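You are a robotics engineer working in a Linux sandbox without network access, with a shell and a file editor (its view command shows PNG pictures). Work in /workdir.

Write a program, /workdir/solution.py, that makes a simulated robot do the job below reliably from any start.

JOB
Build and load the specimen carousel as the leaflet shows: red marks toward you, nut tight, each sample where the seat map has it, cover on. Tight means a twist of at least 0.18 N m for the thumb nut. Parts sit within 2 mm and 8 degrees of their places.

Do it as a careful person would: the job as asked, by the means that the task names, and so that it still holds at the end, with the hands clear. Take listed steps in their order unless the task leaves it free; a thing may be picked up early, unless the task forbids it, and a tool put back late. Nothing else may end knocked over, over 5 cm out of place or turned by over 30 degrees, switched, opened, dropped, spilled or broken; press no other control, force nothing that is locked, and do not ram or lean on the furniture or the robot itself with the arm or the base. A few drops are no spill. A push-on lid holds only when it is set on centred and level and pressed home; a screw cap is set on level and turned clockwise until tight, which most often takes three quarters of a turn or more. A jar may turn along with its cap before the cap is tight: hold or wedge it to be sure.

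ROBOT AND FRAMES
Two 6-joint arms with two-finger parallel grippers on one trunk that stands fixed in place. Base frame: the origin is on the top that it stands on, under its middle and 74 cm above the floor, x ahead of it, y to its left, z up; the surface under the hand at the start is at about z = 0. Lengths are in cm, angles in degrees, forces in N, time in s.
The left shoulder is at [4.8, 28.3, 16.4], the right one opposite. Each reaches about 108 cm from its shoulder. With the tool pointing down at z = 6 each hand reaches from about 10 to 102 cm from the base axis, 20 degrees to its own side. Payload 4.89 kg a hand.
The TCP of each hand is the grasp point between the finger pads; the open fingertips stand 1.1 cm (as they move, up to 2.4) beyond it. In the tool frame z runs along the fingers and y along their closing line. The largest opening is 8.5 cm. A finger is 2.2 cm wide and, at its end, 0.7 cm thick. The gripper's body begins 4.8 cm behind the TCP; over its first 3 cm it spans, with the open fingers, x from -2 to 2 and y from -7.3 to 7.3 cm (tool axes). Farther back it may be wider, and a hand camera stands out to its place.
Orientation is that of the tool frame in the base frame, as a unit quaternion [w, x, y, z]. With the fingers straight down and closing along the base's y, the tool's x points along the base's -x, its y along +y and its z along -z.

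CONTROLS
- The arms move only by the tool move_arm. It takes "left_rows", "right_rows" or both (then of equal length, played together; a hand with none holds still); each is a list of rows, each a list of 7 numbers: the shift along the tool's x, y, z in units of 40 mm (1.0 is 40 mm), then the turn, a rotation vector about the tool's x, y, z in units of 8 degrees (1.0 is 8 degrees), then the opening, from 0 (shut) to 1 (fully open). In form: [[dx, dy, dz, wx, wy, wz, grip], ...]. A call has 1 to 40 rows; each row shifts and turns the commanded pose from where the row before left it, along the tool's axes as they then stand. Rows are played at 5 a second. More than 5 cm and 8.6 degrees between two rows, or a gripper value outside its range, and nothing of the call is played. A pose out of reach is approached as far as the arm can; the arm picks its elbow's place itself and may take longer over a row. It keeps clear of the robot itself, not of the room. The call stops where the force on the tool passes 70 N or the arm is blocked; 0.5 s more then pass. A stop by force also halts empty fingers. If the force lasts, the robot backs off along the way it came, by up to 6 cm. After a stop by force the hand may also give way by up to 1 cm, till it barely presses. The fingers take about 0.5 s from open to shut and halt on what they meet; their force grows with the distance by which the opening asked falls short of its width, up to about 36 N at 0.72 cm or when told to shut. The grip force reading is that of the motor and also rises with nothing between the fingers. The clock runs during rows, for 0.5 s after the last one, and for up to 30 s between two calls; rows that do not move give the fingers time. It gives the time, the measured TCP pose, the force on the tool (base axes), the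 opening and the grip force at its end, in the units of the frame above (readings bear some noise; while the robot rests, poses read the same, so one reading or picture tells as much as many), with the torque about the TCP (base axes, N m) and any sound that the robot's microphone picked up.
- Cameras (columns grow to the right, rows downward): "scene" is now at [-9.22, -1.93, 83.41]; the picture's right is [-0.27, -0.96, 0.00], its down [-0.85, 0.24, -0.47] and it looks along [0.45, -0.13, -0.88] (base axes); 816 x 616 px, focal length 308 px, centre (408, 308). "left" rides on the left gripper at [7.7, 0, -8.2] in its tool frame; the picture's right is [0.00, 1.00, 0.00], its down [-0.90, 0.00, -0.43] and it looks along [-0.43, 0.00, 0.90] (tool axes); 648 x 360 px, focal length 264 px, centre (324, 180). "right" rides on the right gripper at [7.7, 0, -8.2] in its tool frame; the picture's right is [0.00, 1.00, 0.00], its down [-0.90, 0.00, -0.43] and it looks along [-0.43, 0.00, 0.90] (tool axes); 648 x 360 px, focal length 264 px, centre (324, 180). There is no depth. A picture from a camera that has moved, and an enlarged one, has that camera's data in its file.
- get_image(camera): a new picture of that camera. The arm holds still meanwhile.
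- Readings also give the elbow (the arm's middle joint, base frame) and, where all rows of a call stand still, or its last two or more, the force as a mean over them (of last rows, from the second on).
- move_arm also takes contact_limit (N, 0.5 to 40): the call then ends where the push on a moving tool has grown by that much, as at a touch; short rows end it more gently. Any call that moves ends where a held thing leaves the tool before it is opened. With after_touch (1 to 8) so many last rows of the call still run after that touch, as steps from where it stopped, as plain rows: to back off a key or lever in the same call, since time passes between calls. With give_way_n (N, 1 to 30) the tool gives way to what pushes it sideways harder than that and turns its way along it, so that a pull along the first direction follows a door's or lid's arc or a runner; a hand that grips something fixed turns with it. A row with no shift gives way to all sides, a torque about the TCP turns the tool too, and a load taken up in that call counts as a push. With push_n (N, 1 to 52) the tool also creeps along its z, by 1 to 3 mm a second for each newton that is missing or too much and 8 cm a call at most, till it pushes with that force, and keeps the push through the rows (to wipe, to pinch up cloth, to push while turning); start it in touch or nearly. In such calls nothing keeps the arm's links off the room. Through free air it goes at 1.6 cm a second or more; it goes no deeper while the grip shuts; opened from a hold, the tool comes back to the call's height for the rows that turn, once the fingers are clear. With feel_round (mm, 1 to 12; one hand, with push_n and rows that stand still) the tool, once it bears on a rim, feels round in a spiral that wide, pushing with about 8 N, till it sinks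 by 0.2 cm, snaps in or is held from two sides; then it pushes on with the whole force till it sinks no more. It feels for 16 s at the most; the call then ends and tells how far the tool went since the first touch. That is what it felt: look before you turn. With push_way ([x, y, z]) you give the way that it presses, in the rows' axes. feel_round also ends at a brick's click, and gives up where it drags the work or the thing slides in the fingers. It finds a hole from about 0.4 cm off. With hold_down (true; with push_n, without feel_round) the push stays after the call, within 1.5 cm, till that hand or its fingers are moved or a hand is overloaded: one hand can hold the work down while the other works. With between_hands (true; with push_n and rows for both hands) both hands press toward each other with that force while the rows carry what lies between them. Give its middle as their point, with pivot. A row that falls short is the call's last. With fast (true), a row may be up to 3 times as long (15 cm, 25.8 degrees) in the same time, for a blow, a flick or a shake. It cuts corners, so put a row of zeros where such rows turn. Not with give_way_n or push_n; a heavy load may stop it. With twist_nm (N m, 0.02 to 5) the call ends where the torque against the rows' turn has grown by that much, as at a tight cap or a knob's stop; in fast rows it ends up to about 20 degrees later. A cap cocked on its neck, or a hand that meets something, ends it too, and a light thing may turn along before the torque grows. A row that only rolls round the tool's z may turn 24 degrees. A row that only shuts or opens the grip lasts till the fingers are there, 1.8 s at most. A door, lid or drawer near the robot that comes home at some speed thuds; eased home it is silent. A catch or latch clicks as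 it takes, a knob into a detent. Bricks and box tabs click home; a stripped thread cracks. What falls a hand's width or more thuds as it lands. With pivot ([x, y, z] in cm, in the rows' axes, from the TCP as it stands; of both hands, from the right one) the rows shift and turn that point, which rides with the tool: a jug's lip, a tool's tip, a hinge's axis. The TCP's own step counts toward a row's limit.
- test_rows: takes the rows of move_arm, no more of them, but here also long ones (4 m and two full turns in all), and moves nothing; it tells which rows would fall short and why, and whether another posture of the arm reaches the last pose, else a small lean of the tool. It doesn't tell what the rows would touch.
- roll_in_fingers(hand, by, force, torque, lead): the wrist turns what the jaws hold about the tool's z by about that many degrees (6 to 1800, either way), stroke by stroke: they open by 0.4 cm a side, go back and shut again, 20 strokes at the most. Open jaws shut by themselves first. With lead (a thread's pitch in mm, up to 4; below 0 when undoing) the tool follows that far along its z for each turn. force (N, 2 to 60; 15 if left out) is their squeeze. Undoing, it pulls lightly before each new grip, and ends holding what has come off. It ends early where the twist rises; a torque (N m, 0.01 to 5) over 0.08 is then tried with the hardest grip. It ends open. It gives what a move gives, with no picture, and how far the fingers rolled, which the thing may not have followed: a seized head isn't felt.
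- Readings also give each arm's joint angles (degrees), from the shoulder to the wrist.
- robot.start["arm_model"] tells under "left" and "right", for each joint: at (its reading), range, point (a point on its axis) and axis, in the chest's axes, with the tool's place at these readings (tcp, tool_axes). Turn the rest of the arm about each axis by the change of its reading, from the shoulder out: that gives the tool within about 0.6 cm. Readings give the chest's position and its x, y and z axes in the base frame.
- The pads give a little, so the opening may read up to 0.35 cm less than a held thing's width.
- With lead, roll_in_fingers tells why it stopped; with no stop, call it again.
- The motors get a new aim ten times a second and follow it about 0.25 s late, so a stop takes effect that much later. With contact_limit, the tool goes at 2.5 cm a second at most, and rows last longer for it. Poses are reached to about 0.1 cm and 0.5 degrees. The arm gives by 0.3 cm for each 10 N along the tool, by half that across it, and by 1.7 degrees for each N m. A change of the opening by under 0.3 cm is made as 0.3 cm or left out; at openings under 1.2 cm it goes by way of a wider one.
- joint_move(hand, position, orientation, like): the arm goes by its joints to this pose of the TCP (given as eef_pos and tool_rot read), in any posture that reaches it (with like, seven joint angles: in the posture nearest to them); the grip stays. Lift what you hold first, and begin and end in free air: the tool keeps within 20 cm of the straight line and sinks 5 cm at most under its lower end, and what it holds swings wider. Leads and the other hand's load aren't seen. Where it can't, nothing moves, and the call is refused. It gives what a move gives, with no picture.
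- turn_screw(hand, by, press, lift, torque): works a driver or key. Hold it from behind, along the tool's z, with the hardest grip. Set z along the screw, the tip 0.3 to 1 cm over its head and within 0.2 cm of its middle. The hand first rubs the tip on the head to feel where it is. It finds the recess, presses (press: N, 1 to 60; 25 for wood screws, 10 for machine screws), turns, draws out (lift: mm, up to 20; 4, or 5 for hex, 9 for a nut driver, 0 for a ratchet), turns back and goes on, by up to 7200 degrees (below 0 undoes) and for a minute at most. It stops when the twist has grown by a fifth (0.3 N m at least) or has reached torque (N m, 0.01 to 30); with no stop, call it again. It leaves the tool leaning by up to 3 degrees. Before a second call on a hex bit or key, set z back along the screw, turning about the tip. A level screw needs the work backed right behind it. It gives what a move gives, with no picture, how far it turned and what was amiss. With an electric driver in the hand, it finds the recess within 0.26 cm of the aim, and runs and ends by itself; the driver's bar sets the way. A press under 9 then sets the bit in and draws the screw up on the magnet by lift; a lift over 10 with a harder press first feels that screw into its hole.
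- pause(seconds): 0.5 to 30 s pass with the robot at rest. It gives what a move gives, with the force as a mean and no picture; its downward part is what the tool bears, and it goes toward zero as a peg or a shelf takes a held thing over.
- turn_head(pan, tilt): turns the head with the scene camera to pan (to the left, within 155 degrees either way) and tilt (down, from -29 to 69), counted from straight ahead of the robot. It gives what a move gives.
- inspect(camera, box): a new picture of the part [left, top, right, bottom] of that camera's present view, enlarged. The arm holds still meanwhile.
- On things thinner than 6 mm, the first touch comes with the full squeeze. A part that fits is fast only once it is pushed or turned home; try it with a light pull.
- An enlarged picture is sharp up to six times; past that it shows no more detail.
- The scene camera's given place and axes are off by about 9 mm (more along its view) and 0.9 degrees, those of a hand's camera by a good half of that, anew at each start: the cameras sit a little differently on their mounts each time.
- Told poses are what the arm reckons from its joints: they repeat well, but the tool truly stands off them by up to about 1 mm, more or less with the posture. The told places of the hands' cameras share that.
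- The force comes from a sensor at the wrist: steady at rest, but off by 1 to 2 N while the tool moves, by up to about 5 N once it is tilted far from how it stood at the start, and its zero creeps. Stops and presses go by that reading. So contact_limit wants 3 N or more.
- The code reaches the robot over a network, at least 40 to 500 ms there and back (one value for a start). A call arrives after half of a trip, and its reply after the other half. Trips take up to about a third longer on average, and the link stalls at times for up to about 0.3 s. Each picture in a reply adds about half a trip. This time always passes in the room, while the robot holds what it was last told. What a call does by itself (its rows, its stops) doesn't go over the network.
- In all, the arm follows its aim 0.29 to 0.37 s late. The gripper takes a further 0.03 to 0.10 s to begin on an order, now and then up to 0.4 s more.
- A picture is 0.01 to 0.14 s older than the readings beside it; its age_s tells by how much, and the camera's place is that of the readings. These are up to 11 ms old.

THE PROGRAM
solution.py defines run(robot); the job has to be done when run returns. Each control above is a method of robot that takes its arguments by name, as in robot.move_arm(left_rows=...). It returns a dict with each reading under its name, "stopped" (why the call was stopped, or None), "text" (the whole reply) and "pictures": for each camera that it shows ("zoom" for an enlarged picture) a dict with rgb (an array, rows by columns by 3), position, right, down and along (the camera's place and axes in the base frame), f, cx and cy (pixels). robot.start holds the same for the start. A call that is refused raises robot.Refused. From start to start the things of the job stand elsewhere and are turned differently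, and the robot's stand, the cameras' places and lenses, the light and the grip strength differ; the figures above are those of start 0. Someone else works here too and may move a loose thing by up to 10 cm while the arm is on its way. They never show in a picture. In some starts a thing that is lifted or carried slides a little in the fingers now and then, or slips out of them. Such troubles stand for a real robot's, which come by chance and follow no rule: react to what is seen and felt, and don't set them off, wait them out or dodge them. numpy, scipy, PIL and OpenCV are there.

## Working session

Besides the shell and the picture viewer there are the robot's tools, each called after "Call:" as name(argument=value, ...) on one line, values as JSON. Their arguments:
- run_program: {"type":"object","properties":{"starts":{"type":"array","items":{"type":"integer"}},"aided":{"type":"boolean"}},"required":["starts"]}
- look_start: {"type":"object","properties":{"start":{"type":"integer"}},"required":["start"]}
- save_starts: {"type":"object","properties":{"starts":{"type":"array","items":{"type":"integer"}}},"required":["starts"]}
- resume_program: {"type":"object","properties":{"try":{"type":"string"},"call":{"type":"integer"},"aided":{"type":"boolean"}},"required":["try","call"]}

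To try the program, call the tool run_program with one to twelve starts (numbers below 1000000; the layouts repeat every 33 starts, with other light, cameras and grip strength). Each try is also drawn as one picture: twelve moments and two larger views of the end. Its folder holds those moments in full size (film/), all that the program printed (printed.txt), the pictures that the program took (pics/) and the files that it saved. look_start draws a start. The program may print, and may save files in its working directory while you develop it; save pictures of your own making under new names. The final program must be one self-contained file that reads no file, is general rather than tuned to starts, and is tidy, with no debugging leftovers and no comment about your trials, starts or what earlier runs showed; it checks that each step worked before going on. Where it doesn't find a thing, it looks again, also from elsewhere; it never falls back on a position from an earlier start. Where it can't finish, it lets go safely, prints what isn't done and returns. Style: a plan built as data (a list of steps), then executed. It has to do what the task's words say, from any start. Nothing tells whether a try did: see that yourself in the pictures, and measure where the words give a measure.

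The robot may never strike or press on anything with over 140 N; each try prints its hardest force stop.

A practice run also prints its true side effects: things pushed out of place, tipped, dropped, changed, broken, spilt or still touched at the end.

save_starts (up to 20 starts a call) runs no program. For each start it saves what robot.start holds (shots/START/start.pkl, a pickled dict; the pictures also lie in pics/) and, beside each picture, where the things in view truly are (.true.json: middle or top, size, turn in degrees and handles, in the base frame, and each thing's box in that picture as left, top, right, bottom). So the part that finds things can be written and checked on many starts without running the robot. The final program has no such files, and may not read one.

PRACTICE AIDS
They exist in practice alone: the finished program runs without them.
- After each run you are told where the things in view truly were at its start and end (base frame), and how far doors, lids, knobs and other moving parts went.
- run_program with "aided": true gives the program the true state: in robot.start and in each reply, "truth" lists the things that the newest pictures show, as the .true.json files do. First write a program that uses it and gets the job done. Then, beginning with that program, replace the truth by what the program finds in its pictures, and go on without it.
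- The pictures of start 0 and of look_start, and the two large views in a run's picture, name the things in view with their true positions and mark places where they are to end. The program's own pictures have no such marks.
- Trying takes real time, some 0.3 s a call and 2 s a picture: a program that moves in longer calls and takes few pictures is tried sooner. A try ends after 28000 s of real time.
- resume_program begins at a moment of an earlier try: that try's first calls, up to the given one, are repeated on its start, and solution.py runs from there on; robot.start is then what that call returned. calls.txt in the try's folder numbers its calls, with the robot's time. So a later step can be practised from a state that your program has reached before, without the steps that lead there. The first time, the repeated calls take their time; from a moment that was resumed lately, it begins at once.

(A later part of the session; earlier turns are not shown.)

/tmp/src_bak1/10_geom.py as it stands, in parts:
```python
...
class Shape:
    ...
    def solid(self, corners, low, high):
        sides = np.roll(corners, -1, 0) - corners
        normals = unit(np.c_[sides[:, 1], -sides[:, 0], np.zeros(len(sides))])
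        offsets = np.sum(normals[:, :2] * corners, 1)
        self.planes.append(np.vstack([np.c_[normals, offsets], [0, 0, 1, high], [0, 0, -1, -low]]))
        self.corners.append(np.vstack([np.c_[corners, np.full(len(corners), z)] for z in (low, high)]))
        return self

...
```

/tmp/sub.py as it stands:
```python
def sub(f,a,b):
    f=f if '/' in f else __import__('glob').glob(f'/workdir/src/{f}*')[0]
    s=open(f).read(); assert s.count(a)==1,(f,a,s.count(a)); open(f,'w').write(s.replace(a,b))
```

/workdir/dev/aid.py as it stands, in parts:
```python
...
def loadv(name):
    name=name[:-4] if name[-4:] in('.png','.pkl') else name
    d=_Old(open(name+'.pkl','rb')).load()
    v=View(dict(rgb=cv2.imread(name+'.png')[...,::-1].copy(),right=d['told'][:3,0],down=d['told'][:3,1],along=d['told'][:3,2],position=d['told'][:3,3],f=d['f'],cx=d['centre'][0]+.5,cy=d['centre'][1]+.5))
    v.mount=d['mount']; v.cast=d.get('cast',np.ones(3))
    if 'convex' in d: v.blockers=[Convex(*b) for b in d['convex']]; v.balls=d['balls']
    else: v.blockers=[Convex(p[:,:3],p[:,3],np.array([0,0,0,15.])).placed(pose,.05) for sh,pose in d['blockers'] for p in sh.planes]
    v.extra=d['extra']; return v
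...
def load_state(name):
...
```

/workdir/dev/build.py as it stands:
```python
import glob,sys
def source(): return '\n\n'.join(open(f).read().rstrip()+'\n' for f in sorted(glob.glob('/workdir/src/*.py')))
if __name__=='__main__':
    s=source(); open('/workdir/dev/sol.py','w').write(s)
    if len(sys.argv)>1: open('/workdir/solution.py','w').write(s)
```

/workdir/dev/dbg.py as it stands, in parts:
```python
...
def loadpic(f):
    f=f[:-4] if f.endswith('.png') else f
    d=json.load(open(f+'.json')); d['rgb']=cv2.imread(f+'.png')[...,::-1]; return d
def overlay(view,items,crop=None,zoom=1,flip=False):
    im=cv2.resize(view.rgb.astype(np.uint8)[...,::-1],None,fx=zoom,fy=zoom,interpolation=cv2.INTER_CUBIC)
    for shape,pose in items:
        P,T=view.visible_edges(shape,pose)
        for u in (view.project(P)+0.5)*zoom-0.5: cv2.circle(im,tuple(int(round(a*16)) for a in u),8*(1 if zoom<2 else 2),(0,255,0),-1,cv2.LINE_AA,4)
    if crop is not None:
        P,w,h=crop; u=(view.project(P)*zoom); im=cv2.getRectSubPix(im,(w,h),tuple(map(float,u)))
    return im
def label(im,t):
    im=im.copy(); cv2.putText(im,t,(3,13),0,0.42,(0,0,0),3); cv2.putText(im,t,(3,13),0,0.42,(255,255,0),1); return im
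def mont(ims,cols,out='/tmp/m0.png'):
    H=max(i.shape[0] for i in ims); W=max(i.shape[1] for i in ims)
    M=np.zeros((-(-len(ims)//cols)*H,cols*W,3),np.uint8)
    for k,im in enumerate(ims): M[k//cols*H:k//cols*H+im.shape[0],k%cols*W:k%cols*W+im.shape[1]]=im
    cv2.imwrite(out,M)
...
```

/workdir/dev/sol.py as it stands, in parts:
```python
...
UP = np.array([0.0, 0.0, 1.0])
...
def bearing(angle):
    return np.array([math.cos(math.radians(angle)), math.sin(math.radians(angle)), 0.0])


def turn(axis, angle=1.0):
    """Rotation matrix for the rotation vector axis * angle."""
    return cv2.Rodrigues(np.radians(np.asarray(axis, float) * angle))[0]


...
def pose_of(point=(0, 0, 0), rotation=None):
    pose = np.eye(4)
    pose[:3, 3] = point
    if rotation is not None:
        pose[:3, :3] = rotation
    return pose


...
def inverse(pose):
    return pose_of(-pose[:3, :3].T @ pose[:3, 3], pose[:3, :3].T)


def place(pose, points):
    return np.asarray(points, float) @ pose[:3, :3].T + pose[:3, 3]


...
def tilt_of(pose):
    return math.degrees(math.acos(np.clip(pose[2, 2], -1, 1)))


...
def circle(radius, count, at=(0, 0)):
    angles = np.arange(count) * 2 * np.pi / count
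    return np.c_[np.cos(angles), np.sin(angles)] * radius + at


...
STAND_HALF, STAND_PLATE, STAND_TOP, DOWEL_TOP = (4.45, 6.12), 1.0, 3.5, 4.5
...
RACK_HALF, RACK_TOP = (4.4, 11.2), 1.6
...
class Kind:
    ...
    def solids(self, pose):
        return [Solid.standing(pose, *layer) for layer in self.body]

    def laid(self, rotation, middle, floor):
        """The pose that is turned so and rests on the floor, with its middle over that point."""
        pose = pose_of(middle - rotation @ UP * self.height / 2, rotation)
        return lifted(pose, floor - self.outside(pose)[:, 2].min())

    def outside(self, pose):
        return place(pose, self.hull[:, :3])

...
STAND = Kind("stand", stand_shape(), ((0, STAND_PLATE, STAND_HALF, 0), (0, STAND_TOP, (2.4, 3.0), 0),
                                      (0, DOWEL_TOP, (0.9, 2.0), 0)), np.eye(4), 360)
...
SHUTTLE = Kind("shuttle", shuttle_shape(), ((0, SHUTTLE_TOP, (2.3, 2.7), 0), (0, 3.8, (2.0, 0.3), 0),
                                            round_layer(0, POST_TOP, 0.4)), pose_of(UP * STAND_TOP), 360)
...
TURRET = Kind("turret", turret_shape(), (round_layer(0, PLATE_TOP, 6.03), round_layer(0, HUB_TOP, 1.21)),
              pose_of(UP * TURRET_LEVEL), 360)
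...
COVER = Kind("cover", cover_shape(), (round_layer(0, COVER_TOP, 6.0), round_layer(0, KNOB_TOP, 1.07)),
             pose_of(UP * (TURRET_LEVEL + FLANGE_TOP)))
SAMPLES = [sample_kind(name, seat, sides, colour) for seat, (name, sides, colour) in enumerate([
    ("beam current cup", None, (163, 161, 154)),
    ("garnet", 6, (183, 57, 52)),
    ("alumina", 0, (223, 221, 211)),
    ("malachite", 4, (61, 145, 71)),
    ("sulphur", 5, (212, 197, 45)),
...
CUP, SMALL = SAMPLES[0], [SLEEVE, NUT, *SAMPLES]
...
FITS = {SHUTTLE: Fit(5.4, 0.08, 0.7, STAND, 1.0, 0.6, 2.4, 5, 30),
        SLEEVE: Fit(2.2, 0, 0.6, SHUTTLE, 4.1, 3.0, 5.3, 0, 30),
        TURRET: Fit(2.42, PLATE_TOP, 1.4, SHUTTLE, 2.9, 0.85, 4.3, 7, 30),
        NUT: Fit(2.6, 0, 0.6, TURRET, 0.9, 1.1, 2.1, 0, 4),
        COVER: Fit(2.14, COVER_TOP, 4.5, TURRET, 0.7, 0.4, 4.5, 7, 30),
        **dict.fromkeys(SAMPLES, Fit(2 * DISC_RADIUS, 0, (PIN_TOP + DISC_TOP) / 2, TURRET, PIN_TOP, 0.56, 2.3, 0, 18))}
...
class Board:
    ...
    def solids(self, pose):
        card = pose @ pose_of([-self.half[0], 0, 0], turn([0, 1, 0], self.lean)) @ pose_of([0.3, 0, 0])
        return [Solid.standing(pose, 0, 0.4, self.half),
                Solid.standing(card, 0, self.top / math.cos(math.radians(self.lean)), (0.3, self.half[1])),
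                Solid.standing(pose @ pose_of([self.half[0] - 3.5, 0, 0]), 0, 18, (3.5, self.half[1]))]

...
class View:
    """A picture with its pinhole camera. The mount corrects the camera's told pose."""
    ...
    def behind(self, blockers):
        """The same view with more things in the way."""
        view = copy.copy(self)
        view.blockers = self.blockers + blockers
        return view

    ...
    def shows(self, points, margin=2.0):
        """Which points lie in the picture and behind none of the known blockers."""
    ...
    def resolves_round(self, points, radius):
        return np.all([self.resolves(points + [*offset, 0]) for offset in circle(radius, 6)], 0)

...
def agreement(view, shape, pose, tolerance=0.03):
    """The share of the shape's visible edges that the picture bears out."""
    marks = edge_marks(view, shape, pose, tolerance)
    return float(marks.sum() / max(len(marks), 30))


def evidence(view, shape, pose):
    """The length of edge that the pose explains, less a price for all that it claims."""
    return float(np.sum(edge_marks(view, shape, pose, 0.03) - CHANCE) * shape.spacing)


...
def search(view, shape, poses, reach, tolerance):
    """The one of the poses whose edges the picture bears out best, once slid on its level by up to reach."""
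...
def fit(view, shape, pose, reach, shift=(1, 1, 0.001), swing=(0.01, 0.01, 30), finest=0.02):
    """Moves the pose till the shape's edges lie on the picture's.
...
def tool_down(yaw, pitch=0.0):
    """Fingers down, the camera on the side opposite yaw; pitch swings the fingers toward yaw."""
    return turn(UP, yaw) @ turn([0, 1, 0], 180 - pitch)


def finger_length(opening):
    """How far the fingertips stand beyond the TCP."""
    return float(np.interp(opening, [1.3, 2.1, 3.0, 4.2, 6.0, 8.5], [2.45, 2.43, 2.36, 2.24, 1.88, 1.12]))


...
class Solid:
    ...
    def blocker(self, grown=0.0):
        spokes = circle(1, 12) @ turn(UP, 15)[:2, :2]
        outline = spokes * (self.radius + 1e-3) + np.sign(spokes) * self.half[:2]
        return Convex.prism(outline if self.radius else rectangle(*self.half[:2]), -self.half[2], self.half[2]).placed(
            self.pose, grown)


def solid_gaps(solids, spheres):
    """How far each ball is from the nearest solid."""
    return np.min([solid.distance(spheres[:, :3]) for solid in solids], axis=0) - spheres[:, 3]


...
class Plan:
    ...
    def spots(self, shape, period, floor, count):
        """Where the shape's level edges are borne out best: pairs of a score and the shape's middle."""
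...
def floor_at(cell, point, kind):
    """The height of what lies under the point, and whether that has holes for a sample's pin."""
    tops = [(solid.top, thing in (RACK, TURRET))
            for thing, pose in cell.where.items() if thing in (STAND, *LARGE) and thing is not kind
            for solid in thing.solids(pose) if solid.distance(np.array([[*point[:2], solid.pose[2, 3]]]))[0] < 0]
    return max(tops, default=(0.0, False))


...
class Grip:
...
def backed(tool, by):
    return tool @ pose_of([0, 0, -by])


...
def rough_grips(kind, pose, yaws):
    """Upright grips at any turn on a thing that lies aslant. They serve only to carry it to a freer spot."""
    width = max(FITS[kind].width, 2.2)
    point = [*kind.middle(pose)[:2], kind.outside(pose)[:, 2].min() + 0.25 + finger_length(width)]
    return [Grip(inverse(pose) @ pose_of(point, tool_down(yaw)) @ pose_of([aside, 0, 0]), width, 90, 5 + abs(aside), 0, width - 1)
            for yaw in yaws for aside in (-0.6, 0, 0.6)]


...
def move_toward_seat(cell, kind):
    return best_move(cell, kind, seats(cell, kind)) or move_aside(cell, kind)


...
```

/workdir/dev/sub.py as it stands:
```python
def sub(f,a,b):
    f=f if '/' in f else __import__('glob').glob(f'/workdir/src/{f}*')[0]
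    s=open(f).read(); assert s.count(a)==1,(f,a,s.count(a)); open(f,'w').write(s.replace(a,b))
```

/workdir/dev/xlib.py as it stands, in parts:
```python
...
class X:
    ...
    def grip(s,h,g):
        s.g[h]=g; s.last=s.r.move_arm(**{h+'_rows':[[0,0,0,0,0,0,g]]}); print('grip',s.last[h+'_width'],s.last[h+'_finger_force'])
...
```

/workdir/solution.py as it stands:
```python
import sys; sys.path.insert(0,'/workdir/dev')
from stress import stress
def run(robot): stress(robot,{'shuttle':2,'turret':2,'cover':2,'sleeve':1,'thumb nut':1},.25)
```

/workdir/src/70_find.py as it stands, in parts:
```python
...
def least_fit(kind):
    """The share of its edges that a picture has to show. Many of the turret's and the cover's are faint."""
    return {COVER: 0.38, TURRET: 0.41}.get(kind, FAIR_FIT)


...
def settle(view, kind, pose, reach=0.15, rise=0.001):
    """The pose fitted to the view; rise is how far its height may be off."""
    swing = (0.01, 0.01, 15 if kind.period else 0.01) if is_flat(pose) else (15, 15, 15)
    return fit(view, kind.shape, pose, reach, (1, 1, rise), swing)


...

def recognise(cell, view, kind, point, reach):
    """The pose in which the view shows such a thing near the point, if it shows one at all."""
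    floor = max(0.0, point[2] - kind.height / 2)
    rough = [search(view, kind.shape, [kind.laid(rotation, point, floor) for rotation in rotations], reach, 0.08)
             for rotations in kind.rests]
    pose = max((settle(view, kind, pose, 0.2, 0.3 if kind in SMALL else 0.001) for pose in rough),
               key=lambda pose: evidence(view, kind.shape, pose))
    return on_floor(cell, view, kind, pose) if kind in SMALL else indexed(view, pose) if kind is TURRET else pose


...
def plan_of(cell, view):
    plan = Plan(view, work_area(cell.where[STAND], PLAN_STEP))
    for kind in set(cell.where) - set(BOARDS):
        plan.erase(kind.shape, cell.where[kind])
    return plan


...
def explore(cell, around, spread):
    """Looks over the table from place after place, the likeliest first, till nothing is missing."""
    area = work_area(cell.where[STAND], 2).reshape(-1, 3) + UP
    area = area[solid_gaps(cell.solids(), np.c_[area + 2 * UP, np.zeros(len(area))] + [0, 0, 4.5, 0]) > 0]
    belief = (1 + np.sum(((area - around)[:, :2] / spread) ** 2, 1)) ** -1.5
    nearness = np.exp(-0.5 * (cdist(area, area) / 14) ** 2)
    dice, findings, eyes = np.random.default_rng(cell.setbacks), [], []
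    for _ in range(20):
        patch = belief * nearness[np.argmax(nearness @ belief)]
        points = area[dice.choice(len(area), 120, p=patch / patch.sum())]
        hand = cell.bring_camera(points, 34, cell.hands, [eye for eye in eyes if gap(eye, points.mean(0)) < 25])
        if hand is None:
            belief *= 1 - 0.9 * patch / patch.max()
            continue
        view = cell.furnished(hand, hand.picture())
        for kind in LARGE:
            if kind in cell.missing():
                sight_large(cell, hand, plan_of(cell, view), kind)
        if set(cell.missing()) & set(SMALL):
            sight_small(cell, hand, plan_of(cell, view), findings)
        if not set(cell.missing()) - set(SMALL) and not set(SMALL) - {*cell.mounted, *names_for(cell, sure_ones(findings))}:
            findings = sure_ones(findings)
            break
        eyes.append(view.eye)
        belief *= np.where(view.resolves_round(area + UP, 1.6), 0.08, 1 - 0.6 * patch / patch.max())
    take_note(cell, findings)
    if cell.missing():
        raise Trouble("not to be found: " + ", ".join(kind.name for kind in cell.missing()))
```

View /tmp/m0.png

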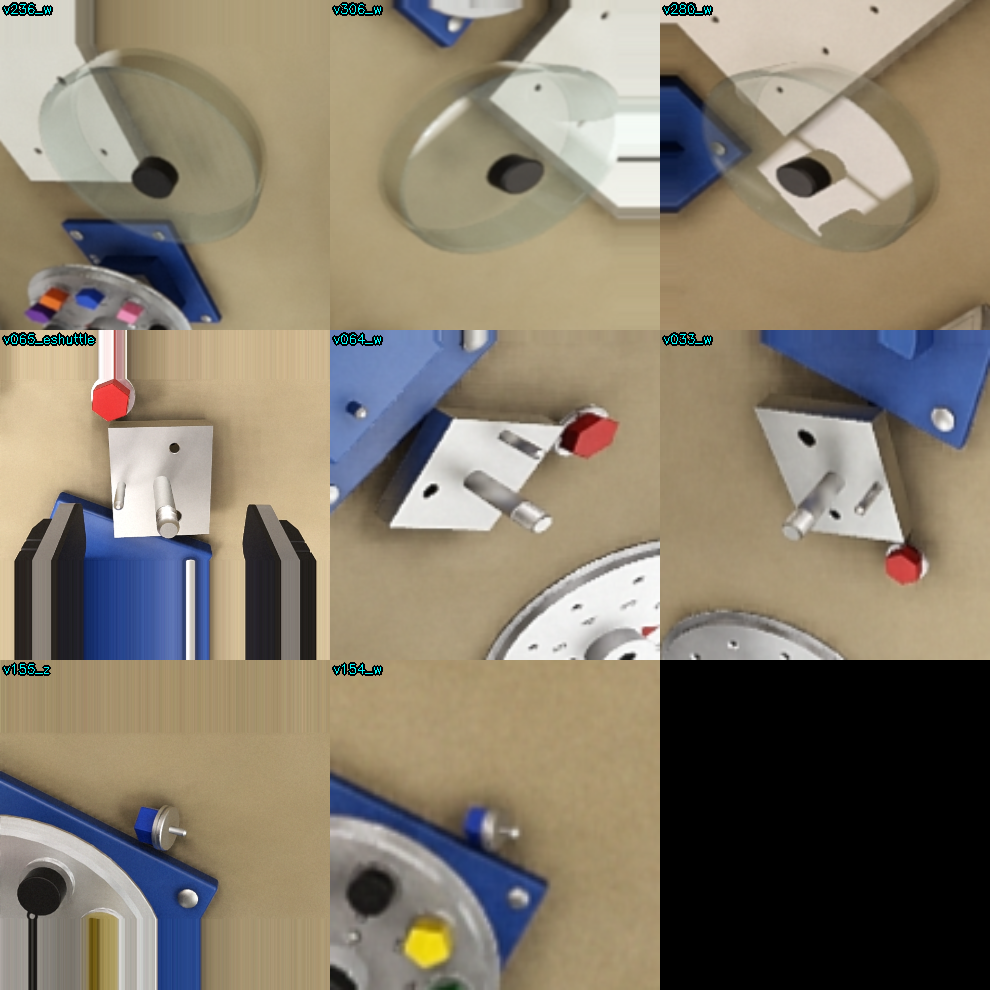

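```bash
cd /workdir/dev; export OMP_NUM_THREADS=1; grep -n "def tool_down" -A5 ../src/*.py | cut -d- -f3-; sed -n 199,245p ../src/30_view.py; grep -n "def turret_shape" -A16 ../src/20_shapes.py; grep -n "def loadpic" -A10 dbg.py; ls ../runs/055_start48/pics | tail -3; cat ../runs/055_start48/pics/$(ls ../runs/055_start48/pics | grep zoom.json | tail -1) | head -c 600; grep -h "explore\|found" ../runs/055_start38/log.txt | sed -n 7,12p;  grep -h "explore\|found" ../runs/055_start48/log.txt | grep malach
```

```text
../src/40_arm.py:15:def tool_down(yaw, pitch=0.0):
    """Fingers down, the camera on the side opposite yaw; pitch swings the fingers toward yaw."""
    return turn(UP, yaw) @ turn([0, 1, 0], 180 - pitch)


def finger_length(opening):
def fit(view, shape, pose, reach, shift=(1, 1, 0.001), swing=(0.01, 0.01, 30), finest=0.02):
    """Moves the pose till the shape's edges lie on the picture's.

    shift and swing say how far the first pose may be off, along and about the base's axes."""
    stiffness = 1 / np.r_[shift, np.radians(swing)] ** 2
    moved = np.zeros(6)
    rounds = int(2.5 * math.log2(max(reach / finest, 1.0))) + 3
    for span in np.maximum(reach * 0.5 ** (np.arange(rounds) / 2.5), finest):
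        middle = place(pose, shape.middle)
        points, slopes, offsets = edge_terms(view, shape, pose, span)
        rows = np.c_[slopes, np.cross(points - middle, slopes)]
        step = np.linalg.solve(np.diag(stiffness) + rows.T @ rows, rows.T @ offsets - stiffness * moved)
        moved += step
        pose = shifted(swung(pose, middle, turn(np.degrees(step[3:]))), step[:3])
    return pose


def spot_stand(view, guess):
    """The stand's pose as this one view shows it, whatever the camera's error."""
    along = unit(guess[:3, 3] - view.eye)
    for reach, depths, yaws in ((2.5, (-1, 0, 1), (-3, 0, 3)), (0.6, np.arange(-1.5, 1.6, 0.5), (-1.5, 0, 1.5))):
        poses = [shifted(guess @ upright((0, 0, 0), yaw), along * depth) for depth in depths for yaw in yaws]
        guess = search(view, STAND.shape, poses, reach, 0.1)
    return fit(view, STAND.shape, guess, 0.3, (1, 1, 1), (1, 1, 3), 0.03)


def calibrate(sights, stand):
    """The camera's mount and the stand's pose that agree with all sights: pairs of a view and the stand as it shows it."""
    marks = []
    for view, seen in sights:
        points = view.visible_edges(STAND.shape, seen)[0][::4]
        marks.append((view, place(inverse(seen), points), place(inverse(view.pose), points)))

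    def unpack(x):
        return pose_of(x[:3], turn(x[3:6])), stand @ upright([*x[6:8], 0], x[8])

    def misses(x):
        mount, pose = unpack(x)
        parts = [x / 20]
        for view, points, seen in marks:
            local = place(inverse(view.told @ mount) @ pose, points)
            parts.append(np.ravel(local[:, :2] * seen[:, 2:] / local[:, 2:] - seen[:, :2]))
        return np.concatenate(parts)

    return unpack(least_squares(misses, np.zeros(9)).x)
42:def turret_shape():
43-    sunk = PLATE_TOP - 0.12
44-    shape = Shape(0.2).barrel(6.02, 0, FLANGE_TOP, foot=False).barrel(5.6, FLANGE_TOP, sunk, top=False)
45-    shape.ring(5.59, PLATE_TOP).barrel(1.22, PLATE_TOP, HUB_TOP).ring(0.43, HUB_TOP)
46-    for at, bore in [((INDEX_AT, 0), 0.23)] + [(seat, 0.17) for seat in circle(SEAT_CIRCLE, 10)]:
47-        shape.ring(bore + 0.08, PLATE_TOP, at).ring(bore, sunk, at)
48-    return shape
49-
50-
51-def turret_marks():
52-    """What tells the turret's seats apart: the index hole and the red arrow."""
53-    shape = Shape(0.07).ring(0.31, PLATE_TOP, (INDEX_AT, 0)).ring(0.23, PLATE_TOP - 0.12, (INDEX_AT, 0))
54-    for side in (-1, 1):
55-        shape.line([-2.3, 0, PLATE_TOP], [-1.35, side * 0.5, PLATE_TOP])
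56-    shape.bodies.append(Convex.prism(circle(1.22, 24), PLATE_TOP, HUB_TOP))
57-    return shape
58-
6:def loadpic(f):
7-    f=f[:-4] if f.endswith('.png') else f
8-    d=json.load(open(f+'.json')); d['rgb']=cv2.imread(f+'.png')[...,::-1]; return d
9-def overlay(view,items,crop=None,zoom=1,flip=False):
10-    im=cv2.resize(view.rgb.astype(np.uint8)[...,::-1],None,fx=zoom,fy=zoom,interpolation=cv2.INTER_CUBIC)
11-    for shape,pose in items:
12-        P,T=view.visible_edges(shape,pose)
13-        for u in (view.project(P)+0.5)*zoom-0.5: cv2.circle(im,tuple(int(round(a*16)) for a in u),8*(1 if zoom<2 else 2),(0,255,0),-1,cv2.LINE_AA,4)
14-    if crop is not None:
15-        P,w,h=crop; u=(view.project(P)*zoom); im=cv2.getRectSubPix(im,(w,h),tuple(map(float,u)))
16-    return im
984_zoom.png
990_zoom.json
990_zoom.png
{"position": [4.24, -11.27, 18.1], "right": [0.8217, 0.5701, -0.0018], "down": [0.5651, -0.8149, -0.1292], "along": [-0.0751, 0.1052, -0.9917], "f": 1268.9, "cx": 292.8, "cy": 172.8, "age_s": 0.022}[233] explore ['sleeve'] [15.5 -8.3  0.6]
[461] ## Setback: not to be found: sleeve
[461] explore ['sleeve'] [15.5 -8.3  0.6]
[484] found [('sleeve', [11.6, -2.5, 0.6], 0)]
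[512] explore ['sleeve'] [17.1 -5.4 14. ]
[515] found [('sleeve', [13.3, -7.0, 0.6], 0)]
[1613] explore ['malachite'] [26.8  1.4 11.5]
[1760] ## Setback: not to be found: malachite
[1760] explore ['malachite'] [26.8  1.4 11.5]
[1765] found [('malachite', [33.7, 2.5, 1.1], 112)]
```

```bash
cd /workdir/dev; export OMP_NUM_THREADS=1; python3 - <<'E'
from sub import sub
sub('80','''    """Upright grips at any turn on a thing that lies aslant. They serve only to carry it to a freer spot."""
    width = max(FITS[kind].width, 2.2)
    point = [*kind.middle(pose)[:2], kind.outside(pose)[:, 2].min() + 0.25 + finger_length(width)]
    return [Grip(inverse(pose) @ pose_of(point, tool_down(yaw)) @ pose_of([aside, 0, 0]), width, 90, 5 + abs(aside), 0, width - 1)
            for yaw in yaws for aside in (-0.6, 0, 0.6)]
''','''    """Grips at any turn on a thing that lies aslant. They serve only to carry it to a freer spot."""
    width, found = max(FITS[kind].width, 2.2), []
    foot = np.array([*kind.middle(pose)[:2], kind.outside(pose)[:, 2].min()])
    for yaw, pitch, aside in product(yaws, (0, -22, 22, -40, 40), (-0.6, 0, 0.6)):
        slant = math.sin(math.radians(pitch))
        tips = foot + (0.25 + 1.1 * abs(slant)) * UP + (aside + 0.9 * slant) * bearing(yaw)
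        tool = backed(pose_of(tips, tool_down(yaw, pitch)), finger_length(width))
        found.append(Grip(inverse(pose) @ tool, width, 90, 5 + abs(aside) + abs(pitch) / 12, pitch, width - 1))
    return found
''')
sub('70','''def recognise(cell, view, kind, point, reach):
    """The pose in which the view shows such a thing near the point, if it shows one at all."""
''','''def fallen_poses(view, kind, point, reach):
    """Poses near the point in which a large part may have come down: on the rack, or tilted by what lies under it."""
    sight, spins = point - view.eye, range(0, {SHUTTLE: 360, TURRET: 36}.get(kind, 1), 9)
    for tilt, floor in ((0, RACK_TOP), (9, 0), (19, 0), (30, 0), (42, 0)):
        middle = point + sight * (floor + kind.height / 2 - point[2]) / sight[2]
        poses = [kind.laid(turn(bearing(side), tilt) @ turn(UP, spin), middle, floor)
                 for side in range(0, 360 if tilt else 1, 30) for spin in spins]
        pose = search(view, kind.shape, poses, reach + 0.5, 0.16)
        yield fit(view, kind.shape, pose, 0.4, (1, 1, 0.5), (10, 10, 10 if kind.period else 0.01))


def recognise(cell, view, kind, point, reach):
    """The pose in which the view shows such a thing near the point, if it shows one at all."""
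''')
sub('70','''    pose = max((settle(view, kind, pose, 0.2, 0.3 if kind in SMALL else 0.001) for pose in rough),
               key=lambda pose: evidence(view, kind.shape, pose))
''','''    poses = [settle(view, kind, pose, 0.2, 0.3 if kind in SMALL else 0.001) for pose in rough]
    if kind in cell.dropped and kind not in SMALL and agreement(view, kind.shape, poses[0]) < least_fit(kind) + 0.25:
        poses += fallen_poses(view, kind, point, reach)
    pose = max(poses, key=lambda pose: evidence(view, kind.shape, pose))
''')
sub('70','''        belief *= np.where(view.resolves_round(area + UP, 1.6),''','''        view = view.behind([solid.blocker(0.3) for kind in set(cell.mounted) & {TURRET} for solid in kind.solids(cell.where[kind])])
        belief *= np.where(view.resolves_round(area + UP, 1.6),''')
E
sed -i 's/if kind in cell.dropped and kind not in SMALL/if kind in cell.last_seen and kind in (SHUTTLE, TURRET, COVER)/' ../src/70_find.py; python3 build.py
cat > /tmp/t7.py <<'E'
import sys; sys.path.insert(0,'/workdir/dev'); sys.argv=sys.argv[:1]
from dbg import *
ims=[]
for run,st,k,P,t0 in (('055_start48','st_2386',COVER,[34.3,18.2,3.6],2238),('055_start52','st_349',SHUTTLE,[25.7,-14.4,3.2],164)):
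    c=load_state(f'/workdir/runs/{run}/{st}.pkl'); P=np.array(P); n=0
    for f in sorted(glob.glob(f'/workdir/runs/{run}/v*_w.pkl')):
        v=loadv(f)
        if v.extra['t']>t0 and v.resolves_round(P[None],k.radius*.7)[0] and n<6:
            n+=1; sp=plan_of(c,v).spots(k.shape,180*(k is SHUTTLE),0.,2); print(run,f[-10:],[(round(s,2),p[:2].round(1)) for s,p in sp])
    calls={int(l.split()[0]):float(l.split()[1]) for l in open(f'/workdir/runs/{run}/calls.txt') if l[0].isdigit()}
    n=0
    for f in sorted(glob.glob(f'/workdir/runs/{run}/pics/*_zoom.png'),key=lambda f:int(os.path.basename(f).split('_')[0])):
        i=int(os.path.basename(f).split('_')[0])
        if calls.get(i,0)<t0 or n>=6: continue
        v=View(loadpic(f)); h=min(c.hands,key=lambda h:abs(v.f/h.lens['f']*648/6%1))
        if not v.shows(P+np.c_[circle(k.radius*.8,6),np.zeros(6)]).all(): continue
        n+=1; t=time.time(); q=P+[.4,-.3,0]; q=q+(q-v.eye)*(2.7-q[2])/(q-v.eye)[2]
        p=recognise(c,v,k,q,1.2); print(i,k.middle(p).round(1),round(tilt_of(p)),round(agreement(v,k.shape,p),2),round(time.time()-t,1))
        ims.append(label(cv2.resize(overlay(v,[(k.shape,p)],(P,360,360),1),(280,280)),str(i)))
mont(ims,6)
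c=load_state('/workdir/runs/055_start38/st_1423.pkl'); t=time.time(); m=move_toward_seat(c,SAMPLES[7]); print(m and (m.hand.side,m.grip.cost,m.grip.lay,m.place.pose[:3,3]),time.time()-t)
E
python3 /tmp/t7.py
```

```text
055_start48 v233_w.pkl [(0.28, array([33.5, 18.6])), (0.14, array([53.1, 15.2]))]
055_start48 v236_w.pkl [(0.26, array([34.1, 18.2])), (0.1, array([53.1, 13.6]))]
055_start48 v252_w.pkl [(0.33, array([34.1, 18.6])), (0.13, array([3.1, 0.4]))]
055_start48 v266_w.pkl [(0.22, array([33.9, 18.2])), (0.12, array([54.7, 16.4]))]
055_start48 v271_w.pkl [(0.26, array([34.5, 18.6])), (0.12, array([26.7, 20.8]))]
055_start48 v273_w.pkl [(0.28, array([32.5, 18.4])), (0.13, array([54.3, 16.2]))]
1175 [34.6 18.   4.2] 9 0.43 0.5
1179 [34.5 18.3  4.3] 9 0.58 0.6
1195 [34.  18.3  3.7] 8 0.33 0.5
1222 [33.  16.7  5.8] 43 0.32 0.5
1229 [34.6 18.5  4.1] 9 0.49 0.5
1256 [34.4 18.   4.3] 9 0.43 0.5
055_start52 v033_w.pkl [(0.55, array([ 25.4, -14.4])), (0.22, array([48. , -3.4]))]
055_start52 v034_w.pkl [(0.49, array([ 25.6, -14. ])), (0.23, array([24.2, -4.6]))]
055_start52 v036_w.pkl [(0.72, array([ 25.6, -14.2])), (0.21, array([ 21.4, -16.4]))]
055_start52 v037_w.pkl [(0.51, array([ 25.2, -14.2])), (0.31, array([29. ,  7.2]))]
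055_start52 v041_w.pkl [(0.49, array([ 25.6, -14.2])), (0.22, array([23.8, -5.4]))]
055_start52 v055_w.pkl [(0.64, array([ 25.6, -14. ])), (0.29, array([52.6, 11.6]))]
120 [ 26.  -14.1   2.8] 9 0.92 4.6
125 [ 25.9 -14.7   2.7] 9 0.85 4.7
134 [ 26.1 -14.3   2.8] 9 0.88 4.7
141 [ 25.9 -14.7   2.8] 9 0.92 4.5
146 [ 26.  -14.3   2.7] 9 0.91 4.9
151 [ 26.1 -14.4   2.8] 9 0.92 5.0
('left', 7.433333333333333, -22, array([ 39.279, -23.608,   1.4  ])) 1.0108435153961182
```

View /tmp/m0.png

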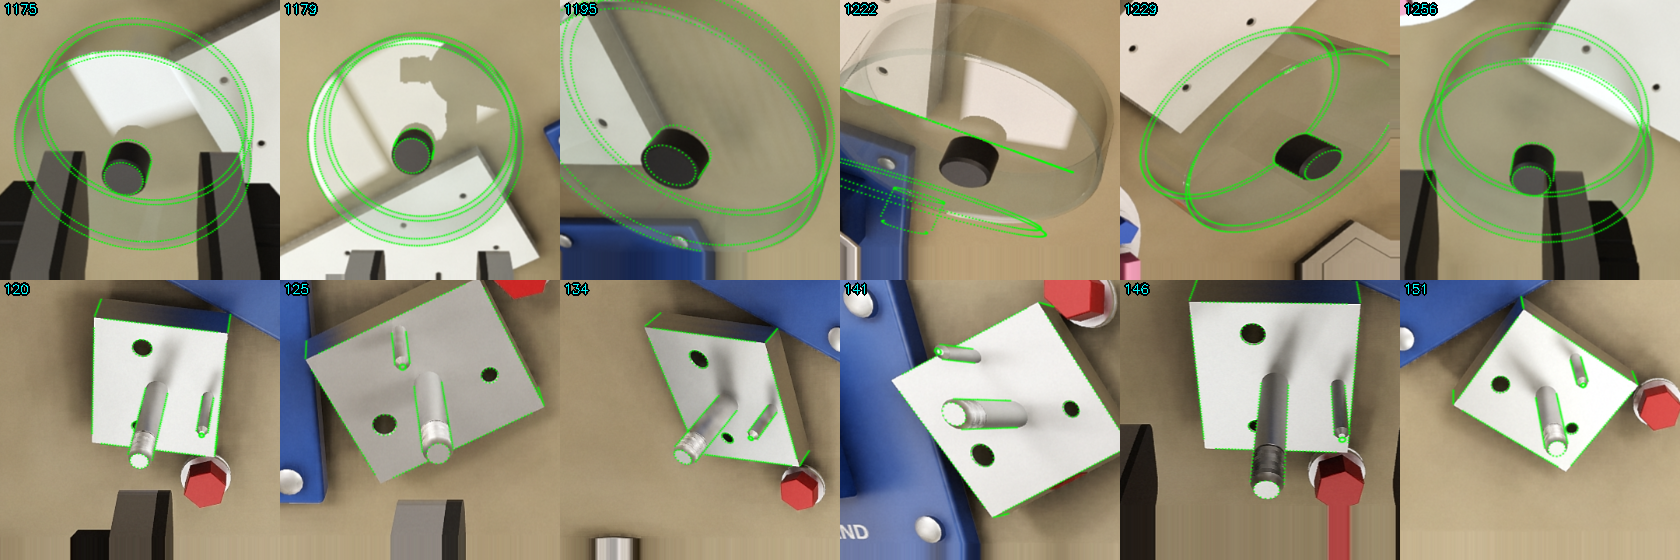

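```bash
cd /workdir/dev; export OMP_NUM_THREADS=1; python3 - <<'E'
from sub import sub
sub('70','''        yield fit(view, kind.shape, pose, 0.4, (1, 1, 0.5), (10, 10, 10 if kind.period else 0.01))
''','''        pose = fit(view, kind.shape, pose, 0.4, (1, 1, 0.5), (10, 10, 10 if kind.period else 0.01))
        if tilt_of(pose) > 3 or pose[2, 3] > RACK_TOP / 2:
            yield pose
''')
E
python3 build.py; sed -i 's/v=View(loadpic(f)); h=.*/v=View(loadpic(f)); W=[w for w in WS if np.abs(w.told-v.told).max()<.1]; v.mount=W[0].mount if W else None\n        if not W: continue/; s/^    n=0$/    n=0; WS=[loadv(f) for f in glob.glob(f"\/workdir\/runs\/{run}\/v*_w.pkl")]/; s/; print(run,f\[-10:\].*//' /tmp/t7.py; python3 /tmp/t7.py
cat > /tmp/t8.py <<'E'
import sys; sys.path.insert(0,'/workdir/dev'); sys.argv=sys.argv[:1]
from aid import *
rng=np.random.default_rng(0)
c=load_state('/workdir/runs/055_start38/st_1423.pkl'); S=c.where[STAND]; k=SAMPLES[7]
for r in (4.5,5.5,6.5,7.5,9):
    out=''
    for i in range(8):
        for _ in range(200):
            p=S[:3,3]+r*bearing(rng.uniform(0,360)); fl=floor_at(c,p,TURRET)[0] if 0 else (1.0 if np.all(np.abs(place(inverse(S),p)[:2])<STAND_HALF) else 0.)
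            pose=k.laid(turn(bearing(rng.uniform(0,360)),106),p,fl)
            if solid_gaps([s for s in c.solids([k]) if s.top>fl+.1],np.array([[*k.middle(pose),.95]]))[0]>0: break
        c.where[k]=pose; m=move_toward_seat(c,k); out+=' -' if m is None else ' %s%.0f'%('' if m.kind is k else 'o',m.grip.cost)
        if m is None: out+=str((p-S[:3,3])[:2].round())
    print(r,out,flush=True)
E
python3 /tmp/t8.py
```

```text
1175 [34.3 18.2  3.6] 9 0.43 0.6
1222 [34.4 18.2  3.6] 9 0.45 0.5
1256 [34.3 18.2  3.6] 9 0.43 0.5
1327 [34.4 18.2  3.6] 9 0.47 0.5
1357 [34.4 18.2  3.7] 9 0.45 0.5
1367 [34.4 18.2  3.6] 9 0.51 0.6
120 [ 25.7 -14.3   3.4] 9 0.92 5.0
134 [ 25.7 -14.3   3.3] 9 0.88 4.5
210 [ 25.8 -14.3   3.3] 9 0.82 4.7
214 [ 25.7 -14.2   3.3] 9 0.9 4.9
218 [ 24.5 -10.2   4. ] 46 0.45 4.4
230 [ 25.8 -14.5   3.3] 8 0.82 4.3
('left', 7.433333333333333, -22, array([ 39.279, -23.608,   1.4  ])) 0.9245009422302246
4.5  9 9 9 9 9 9 9 9
5.5  9 7 9 7 7 9 9 7
6.5  7 7 7 9 7 0 8 7
7.5  6 6 7 6 6 0 0 0
9  6 0 5 5 5 5 5 0
```

Call:
run_program(starts=[38,46,48,52], aided=true)

```text
start 38: the program ran to its end; ended at 1751 s after 765 calls; force stops 0; side effects: none; picture: runs/056_start38/film.png
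truly, at the start (base frame, cm): stage shuttle middle [17.5, -18.5, 2.8], turned -95.0 degrees; height sleeve middle [15.6, -8.2, 0.6], turned 101.0 degrees; stub turret middle [23.6, -34.9, 1.0], turned -113.0 degrees; beam current cup middle [40.5, 29.8, 1.0], turned 67.0 degrees; garnet sample middle [14.8, 21.6, 1.0], turned -28.0 degrees; alumina sample middle [8.3, 12.6, 1.0], turned -20.0 degrees; malachite sample middle [35.2, 17.8, 1.0], turned 31.0 degrees; sulphur sample middle [13.0, -2.1, 1.0], turned 163.0 degrees; graphite sample middle [39.1, -23.3, 1.0], turned 145.0 degrees; rhodonite sample middle [40.4, 24.3, 1.0], turned 50.0 degrees; azurite sample middle [32.0, -18.3, 1.0], turned 150.0 degrees; carnelian sample middle [43.3, 19.1, 1.0], turned -15.0 degrees; fluorite sample middle [38.9, -4.1, 1.0], turned 138.0 degrees; dust cover middle [39.5, 7.9, 2.7], turned -88.0 degrees; thumb nut middle [37.6, -18.2, 0.6], turned -23.0 degrees; leaflet middle [57.4, -19.5, 13.3], turned -90.0 degrees
truly, at the end (base frame, cm): stage shuttle middle [25.5, -9.5, 6.3], turned -90.0 degrees; height sleeve middle [20.3, -14.4, 1.2], turned 106.0 degrees; stub turret middle [23.6, -34.9, 1.0], turned -113.0 degrees; beam current cup middle [40.5, 29.8, 1.0], turned 67.0 degrees; garnet sample middle [14.8, 21.6, 1.0], turned -28.0 degrees; alumina sample middle [8.3, 12.6, 1.0], turned -20.0 degrees; malachite sample middle [35.2, 17.8, 1.0], turned 31.0 degrees; sulphur sample middle [13.0, -2.1, 1.0], turned 163.0 degrees; graphite sample middle [39.1, -23.3, 1.0], turned 145.0 degrees; rhodonite sample middle [40.4, 24.3, 1.0], turned 50.0 degrees; azurite sample middle [32.0, -18.3, 1.0], turned 150.0 degrees; carnelian sample middle [43.3, 19.1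, 1.0], turned -15.0 degrees; fluorite sample middle [38.9, -4.1, 1.0], turned 138.0 degrees; dust cover middle [39.5, 7.9, 2.7], turned -88.0 degrees; thumb nut middle [37.6, -18.2, 0.6], turned -23.0 degrees; stub storage block middle [26.5, 12.0, 0.8], turned -90.0 degrees
[198] the shuttle slipped out of the fingers
[238] the shuttle slipped out of the fingers
[293] the sleeve slipped out of the fingers
[555] the sleeve isn't where it was
[606] the sleeve isn't where it was
[655] the sleeve isn't where it was
[862] the sleeve isn't where it was
[927] the sleeve isn't where it was
[1144] not to be found: sleeve
[1218] the sleeve isn't where it was
[1452] the sleeve isn't where it was
[1473] the sleeve isn't where it was
[1694] not to be found: sleeve
[1746] the sleeve isn't where it was
[1751] Not done: put the sleeve on the post; put the turret on the post; screw the thumb nut tigh
END cpu 606 t 1751

start 46: the program ran to its end; ended at 1207 s after 588 calls; force stops 0; side effects: none; picture: runs/056_start46/film.png
truly, at the start (base frame, cm): stage shuttle middle [59.6, 23.5, 2.8], turned -4.0 degrees; height sleeve middle [57.4, -7.9, 0.6], turned 160.0 degrees; stub turret middle [78.8, 37.6, 1.0], turned -171.0 degrees; beam current cup middle [83.2, 4.6, 1.0], turned 17.0 degrees; garnet sample middle [58.6, 8.5, 1.0], turned 94.0 degrees; alumina sample middle [58.7, 2.0, 1.0], turned -23.0 degrees; malachite sample middle [83.4, -28.2, 1.0], turned 52.0 degrees; sulphur sample middle [93.0, -13.4, 1.0], turned -34.0 degrees; graphite sample middle [72.3, 20.1, 1.0], turned -150.0 degrees; rhodonite sample middle [89.2, -30.0, 1.0], turned -66.0 degrees; azurite sample middle [84.6, 11.4, 1.0], turned -74.0 degrees; carnelian sample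 middle [93.9, -4.2, 1.0], turned 147.0 degrees; fluorite sample middle [66.9, 8.2, 1.0], turned -121.0 degrees; dust cover middle [59.8, -30.4, 2.7], turned -87.0 degrees; thumb nut middle [87.9, -1.3, 0.6], turned -23.0 degrees; leaflet middle [43.5, 14.6, 13.3], turned 88.0 degrees
truly, at the end (base frame, cm): stage shuttle middle [74.5, 4.5, 6.3], turned 91.0 degrees; stub turret middle [74.5, 4.5, 7.1], turned 91.0 degrees; garnet sample middle [58.6, 8.5, 1.0], turned 94.0 degrees; alumina sample middle [58.7, 2.0, 1.0], turned -23.0 degrees; malachite sample middle [83.4, -28.2, 1.0], turned 52.0 degrees; sulphur sample middle [93.0, -13.4, 1.0], turned -34.0 degrees; graphite sample middle [72.3, 20.1, 1.0], turned -150.0 degrees; rhodonite sample middle [89.2, -30.0, 1.0], turned -66.0 degrees; azurite sample middle [74.8, 21.4, 0.9], turned -10.0 degrees; carnelian sample middle [93.9, -4.2, 1.0], turned 147.0 degrees; fluorite sample middle [75.8, -8.0, 1.9], turned -120.0 degrees; dust cover middle [59.8, -30.4, 2.7], turned -87.0 degrees; thumb nut middle [74.5, 4.5, 8.7], turned 100.0 degrees; seat map middle [43.0, -20.7, 12.8], turned 92.0 degrees; stub storage block middle [73.5, -17.0, 0.8], turned 90.0 degrees; leaflet middle [43.5, 14.6, 13.3], turned 88.0 degrees
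[208] the shuttle slipped out of the fingers
[230] the shuttle slipped out of the fingers
[289] the sleeve slipped out of the fingers
[351] the turret slipped out of the fingers
[372] the turret slipped out of the fingers
[459] the thumb nut slipped out of the fingers
[724] the thumb nut can't be brought to its place
[1008] the beam current cup isn't where it was
[1153] no way to grip the beam current cup
[1158] no way to grip the beam current cup
[1163] no way to grip the beam current cup
[1168] no way to grip the beam current cup
[1173] no way to grip the beam current cup
[1178] no way to grip the beam current cup
[1182] no way to grip the beam current cup
[1187] no way to grip the beam current cup
[1192] no way to grip the beam current cup
[1197] no way to grip the beam current cup
[1202] no way to grip the beam current cup
[1207] Not done: put the beam current cup in seat 1; put the garnet in seat 2; put the alumina in
END cpu 308 t 1207

start 48: the program ran to its end; ended at 1926 s after 879 calls; force stops 0; side effects: none; picture: runs/056_start48/film.png
truly, at the start (base frame, cm): stage shuttle middle [32.1, -8.3, 2.8], turned 40.0 degrees; height sleeve middle [21.1, -10.3, 0.6], turned -105.0 degrees; stub turret middle [16.8, -24.5, 1.0], turned -95.0 degrees; beam current cup middle [44.1, 9.9, 1.0], turned 134.0 degrees; garnet sample middle [37.2, 37.4, 1.0], turned -118.0 degrees; alumina sample middle [14.3, 3.1, 1.0], turned -23.0 degrees; malachite sample middle [13.7, 7.3, 1.0], turned -107.0 degrees; sulphur sample middle [38.3, 32.4, 1.0], turned -22.0 degrees; graphite sample middle [17.5, -14.9, 1.0], turned -19.0 degrees; rhodonite sample middle [16.7, 18.1, 1.0], turned 35.0 degrees; azurite sample middle [34.6, 2.0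, 1.0], turned -32.0 degrees; carnelian sample middle [35.1, 9.5, 1.0], turned -132.0 degrees; fluorite sample middle [23.4, -4.8, 1.0], turned -111.0 degrees; dust cover middle [40.0, 22.5, 2.7], turned -90.0 degrees; thumb nut middle [30.4, -15.2, 0.6], turned 29.0 degrees; seat map middle [57.7, 34.5, 12.8], turned -90.0 degrees
truly, at the end (base frame, cm): stage shuttle middle [25.5, 5.5, 6.3], turned -89.0 degrees; stub turret middle [25.5, 5.5, 7.1], turned -87.0 degrees; garnet sample middle [37.2, 37.4, 1.0], turned -118.0 degrees; alumina sample middle [14.3, 3.1, 1.0], turned -23.0 degrees; malachite sample middle [13.7, 7.3, 1.0], turned -107.0 degrees; sulphur sample middle [38.3, 32.4, 1.0], turned -22.0 degrees; graphite sample middle [17.5, -14.9, 1.0], turned -19.0 degrees; rhodonite sample middle [16.7, 18.1, 1.0], turned 35.0 degrees; azurite sample middle [34.6, 2.0, 1.0], turned -32.0 degrees; carnelian sample middle [35.1, 9.5, 1.0], turned -132.0 degrees; fluorite sample middle [17.1, -11.0, 0.9], turned 116.0 degrees; dust cover middle [32.4, -18.0, 2.7], turned -120.0 degrees; thumb nut middle [25.5, 5.5, 8.7], turned -167.0 degrees; seat map middle [57.7, 34.5, 12.8], turned -90.0 degrees; stub storage block middle [26.5, 27.0, 0.8], turned -90.0 degrees
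[153] the shuttle slipped out of the fingers
[179] the shuttle slipped out of the fingers
[241] the sleeve slipped out of the fingers
[297] the turret slipped out of the fingers
[317] the turret slipped out of the fingers
[368] the thumb nut slipped out of the fingers
[658] the beam current cup slipped out of the fingers
[782] the beam current cup slipped out of the fingers
[990] no way to grip the beam current cup
[994] no way to grip the beam current cup
[998] no way to grip the beam current cup
[1010] no way to grip the beam current cup
[1189] the beam current cup isn't where it was
[1362] no way to grip the beam current cup
[1366] the beam current cup isn't where it was
[1570] the beam current cup isn't where it was
[1740] not to be found: beam current cup
[1922] not to be found: beam current cup
[1926] Not done: put the beam current cup in seat 1; put the garnet in seat 2; put the alumina in
END cpu 508 t 1926

start 52: the program ran to its end; ended at 1518 s after 706 calls; force stops 0; side effects: none; picture: runs/056_start52/film.png
truly, at the start (base frame, cm): stage shuttle middle [12.2, -12.6, 2.8], turned -151.0 degrees; height sleeve middle [15.5, -0.7, 0.6], turned 107.0 degrees; stub turret middle [24.2, -30.7, 1.0], turned 67.0 degrees; garnet sample middle [29.2, -16.9, 1.0], turned 165.0 degrees; alumina sample middle [35.6, -14.5, 1.0], turned -39.0 degrees; malachite sample middle [15.5, 28.1, 1.0], turned 13.0 degrees; sulphur sample middle [32.1, 0.3, 1.0], turned -10.0 degrees; graphite sample middle [40.5, -8.3, 1.0], turned 156.0 degrees; rhodonite sample middle [18.3, 16.9, 1.0], turned -70.0 degrees; azurite sample middle [15.9, 9.5, 1.0], turned 14.0 degrees; carnelian sample middle [36.6, -3.3, 1.0], turned 169.0 degrees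; fluorite sample middle [50.5, 6.8, 1.0], turned -20.0 degrees; dust cover middle [40.2, 19.9, 2.7], turned 0.0 degrees; thumb nut middle [38.0, -34.0, 0.6], turned -4.0 degrees; seat map middle [57.6, 22.5, 12.8], turned -83.0 degrees; stub storage block middle [26.5, 17.0, 0.8], turned -90.0 degrees
truly, at the end (base frame, cm): stage shuttle middle [25.5, -4.5, 6.3], turned -89.0 degrees; stub turret middle [25.5, -4.5, 7.1], turned -90.0 degrees; beam current cup middle [21.2, -4.5, 7.2], turned 42.0 degrees; garnet sample middle [22.1, -7.0, 7.2], turned 151.0 degrees; malachite sample middle [15.5, 28.1, 1.0], turned 13.0 degrees; sulphur sample middle [24.2, 8.1, 1.9], turned -19.0 degrees; graphite sample middle [40.5, -8.3, 1.0], turned 156.0 degrees; rhodonite sample middle [18.3, 16.9, 1.0], turned -70.0 degrees; azurite sample middle [15.9, 9.5, 1.0], turned 14.0 degrees; fluorite sample middle [50.5, 6.8, 1.0], turned -20.0 degrees; dust cover middle [40.2, 19.9, 2.7], turned 0.0 degrees; thumb nut middle [25.5, -4.5, 8.7], turned -14.0 degrees; stub storage block middle [26.5, 17.1, 0.8], turned -90.0 degrees
[163] the shuttle slipped out of the fingers
[199] the shuttle slipped out of the fingers
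[262] the sleeve slipped out of the fingers
[320] the turret slipped out of the fingers
[342] the turret slipped out of the fingers
[395] the thumb nut slipped out of the fingers
[687] the alumina slipped out of the fingers
[764] the alumina slipped out of the fingers
[916] no way to grip the alumina
[921] no way to grip the alumina
[927] no way to grip the alumina
[933] no way to grip the alumina
[939] no way to grip the alumina
[944] no way to grip the alumina
[950] no way to grip the alumina
[1152] no way to grip the alumina
[1329] not to be found: alumina
[1516] not to be found: alumina
[1518] Not done: put the alumina in seat 3; put the malachite in seat 4; put the sulphur in seat 
END cpu 463 t 1518
```

```bash
cd /workdir
cd runs; L(){ awk -F'[][]' -v a=$2 -v b=$3 '$2>=a && $2<=b' 056_start$1/log.txt | grep -v "lower\|measure\|STOP\|SOUND" | cut -c1-135 | sed 's/beam current //; s/pitch/p/; s/## Setback://' ; }; echo 38; L 38 290 610 | head -32; echo 46; L 46 975 1160 | head -30
```

```text
38
[293] ## Done DROP sleeve row 5/10 at [20. -9. 14.]
[293]  the sleeve slipped out of the fingers
[295] explore ['sleeve'] [25.5 -9.6 13.7]
[544] found [('sleeve', [20.3, -14.5, 1.1], 90)]
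[544] MOVE sleeve left [ 20.3 -14.5   1.1] tilt 90 p 90 cost 5.6 -> [ 10. -17.   1.]
[550] examine v062_esleeve d [-0.12  0.4  -0.09] r [ 52.6 -72.4   0. ] ag 0.53 tilt 0 slee:1.1 sulp:2.8
[550] MOVE sleeve left [ 19.7 -14.4   1.6] tilt 0 p 0 cost 0.0 -> shuttle
[555] examine v063_esleeve GONE beam:2.3 grap:2.4
[555]  the sleeve isn't where it was
[555] explore ['sleeve'] [ 19.7 -14.4   1.6]
[597] found [('sleeve', [20.3, -14.3, 1.1], 95)]
[597] MOVE sleeve right [ 20.3 -14.3   1.1] tilt 95 p 90 cost 8.9 -> [ 39. -33.   1.]
[606] examine v074_esleeve GONE slee:2.2 carn:3.4
[606]  the sleeve isn't where it was
[606] explore ['sleeve'] [ 20.3 -14.3   1.1]
46
[1002] TRUE nut 100.0 [74.5, 4.5, 8.7] [91.0]
[1002] ## Done: screw the thumb nut tight
[1002] MOVE cup left [83.3  4.7  1. ] tilt 0 p 0 cost 0.0 -> turret
[1008] examine v091_ebeamcurrent GONE beam:3.7 alum:3.7
[1008]  the cup isn't where it was
[1008] explore ['cup'] [83.3  4.7  1. ]
[1143] found [('cup', [68.5, -17.6, 0.8], 47)]
[1143] MOVE cup left [ 68.5 -17.6   0.8] tilt 47 p 90 cost 5.6 -> [ 59. -14.   0.]
[1148] examine v124_ebeamcurrent d [0.16 0.71 1.46] r [-0.2 67.5 -0. ] ag 0.63 tilt 114 beam:0.6 alum:0.6
[1153] examine v125_ebeamcurrent d [-0.02  0.73 -0.17] r [-0.  -5.8 -0. ] ag 0.62 tilt 108 beam:0.6 alum:0.6
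[1153]  no way to grip the cup
[1158] examine v126_ebeamcurrent d [ 0.01 -0.52 -0.  ] r [-0.1 -0.2 -0. ] ag 0.62 tilt 108 alum:0.6 beam:0.6
[1158]  no way to grip the cup
```

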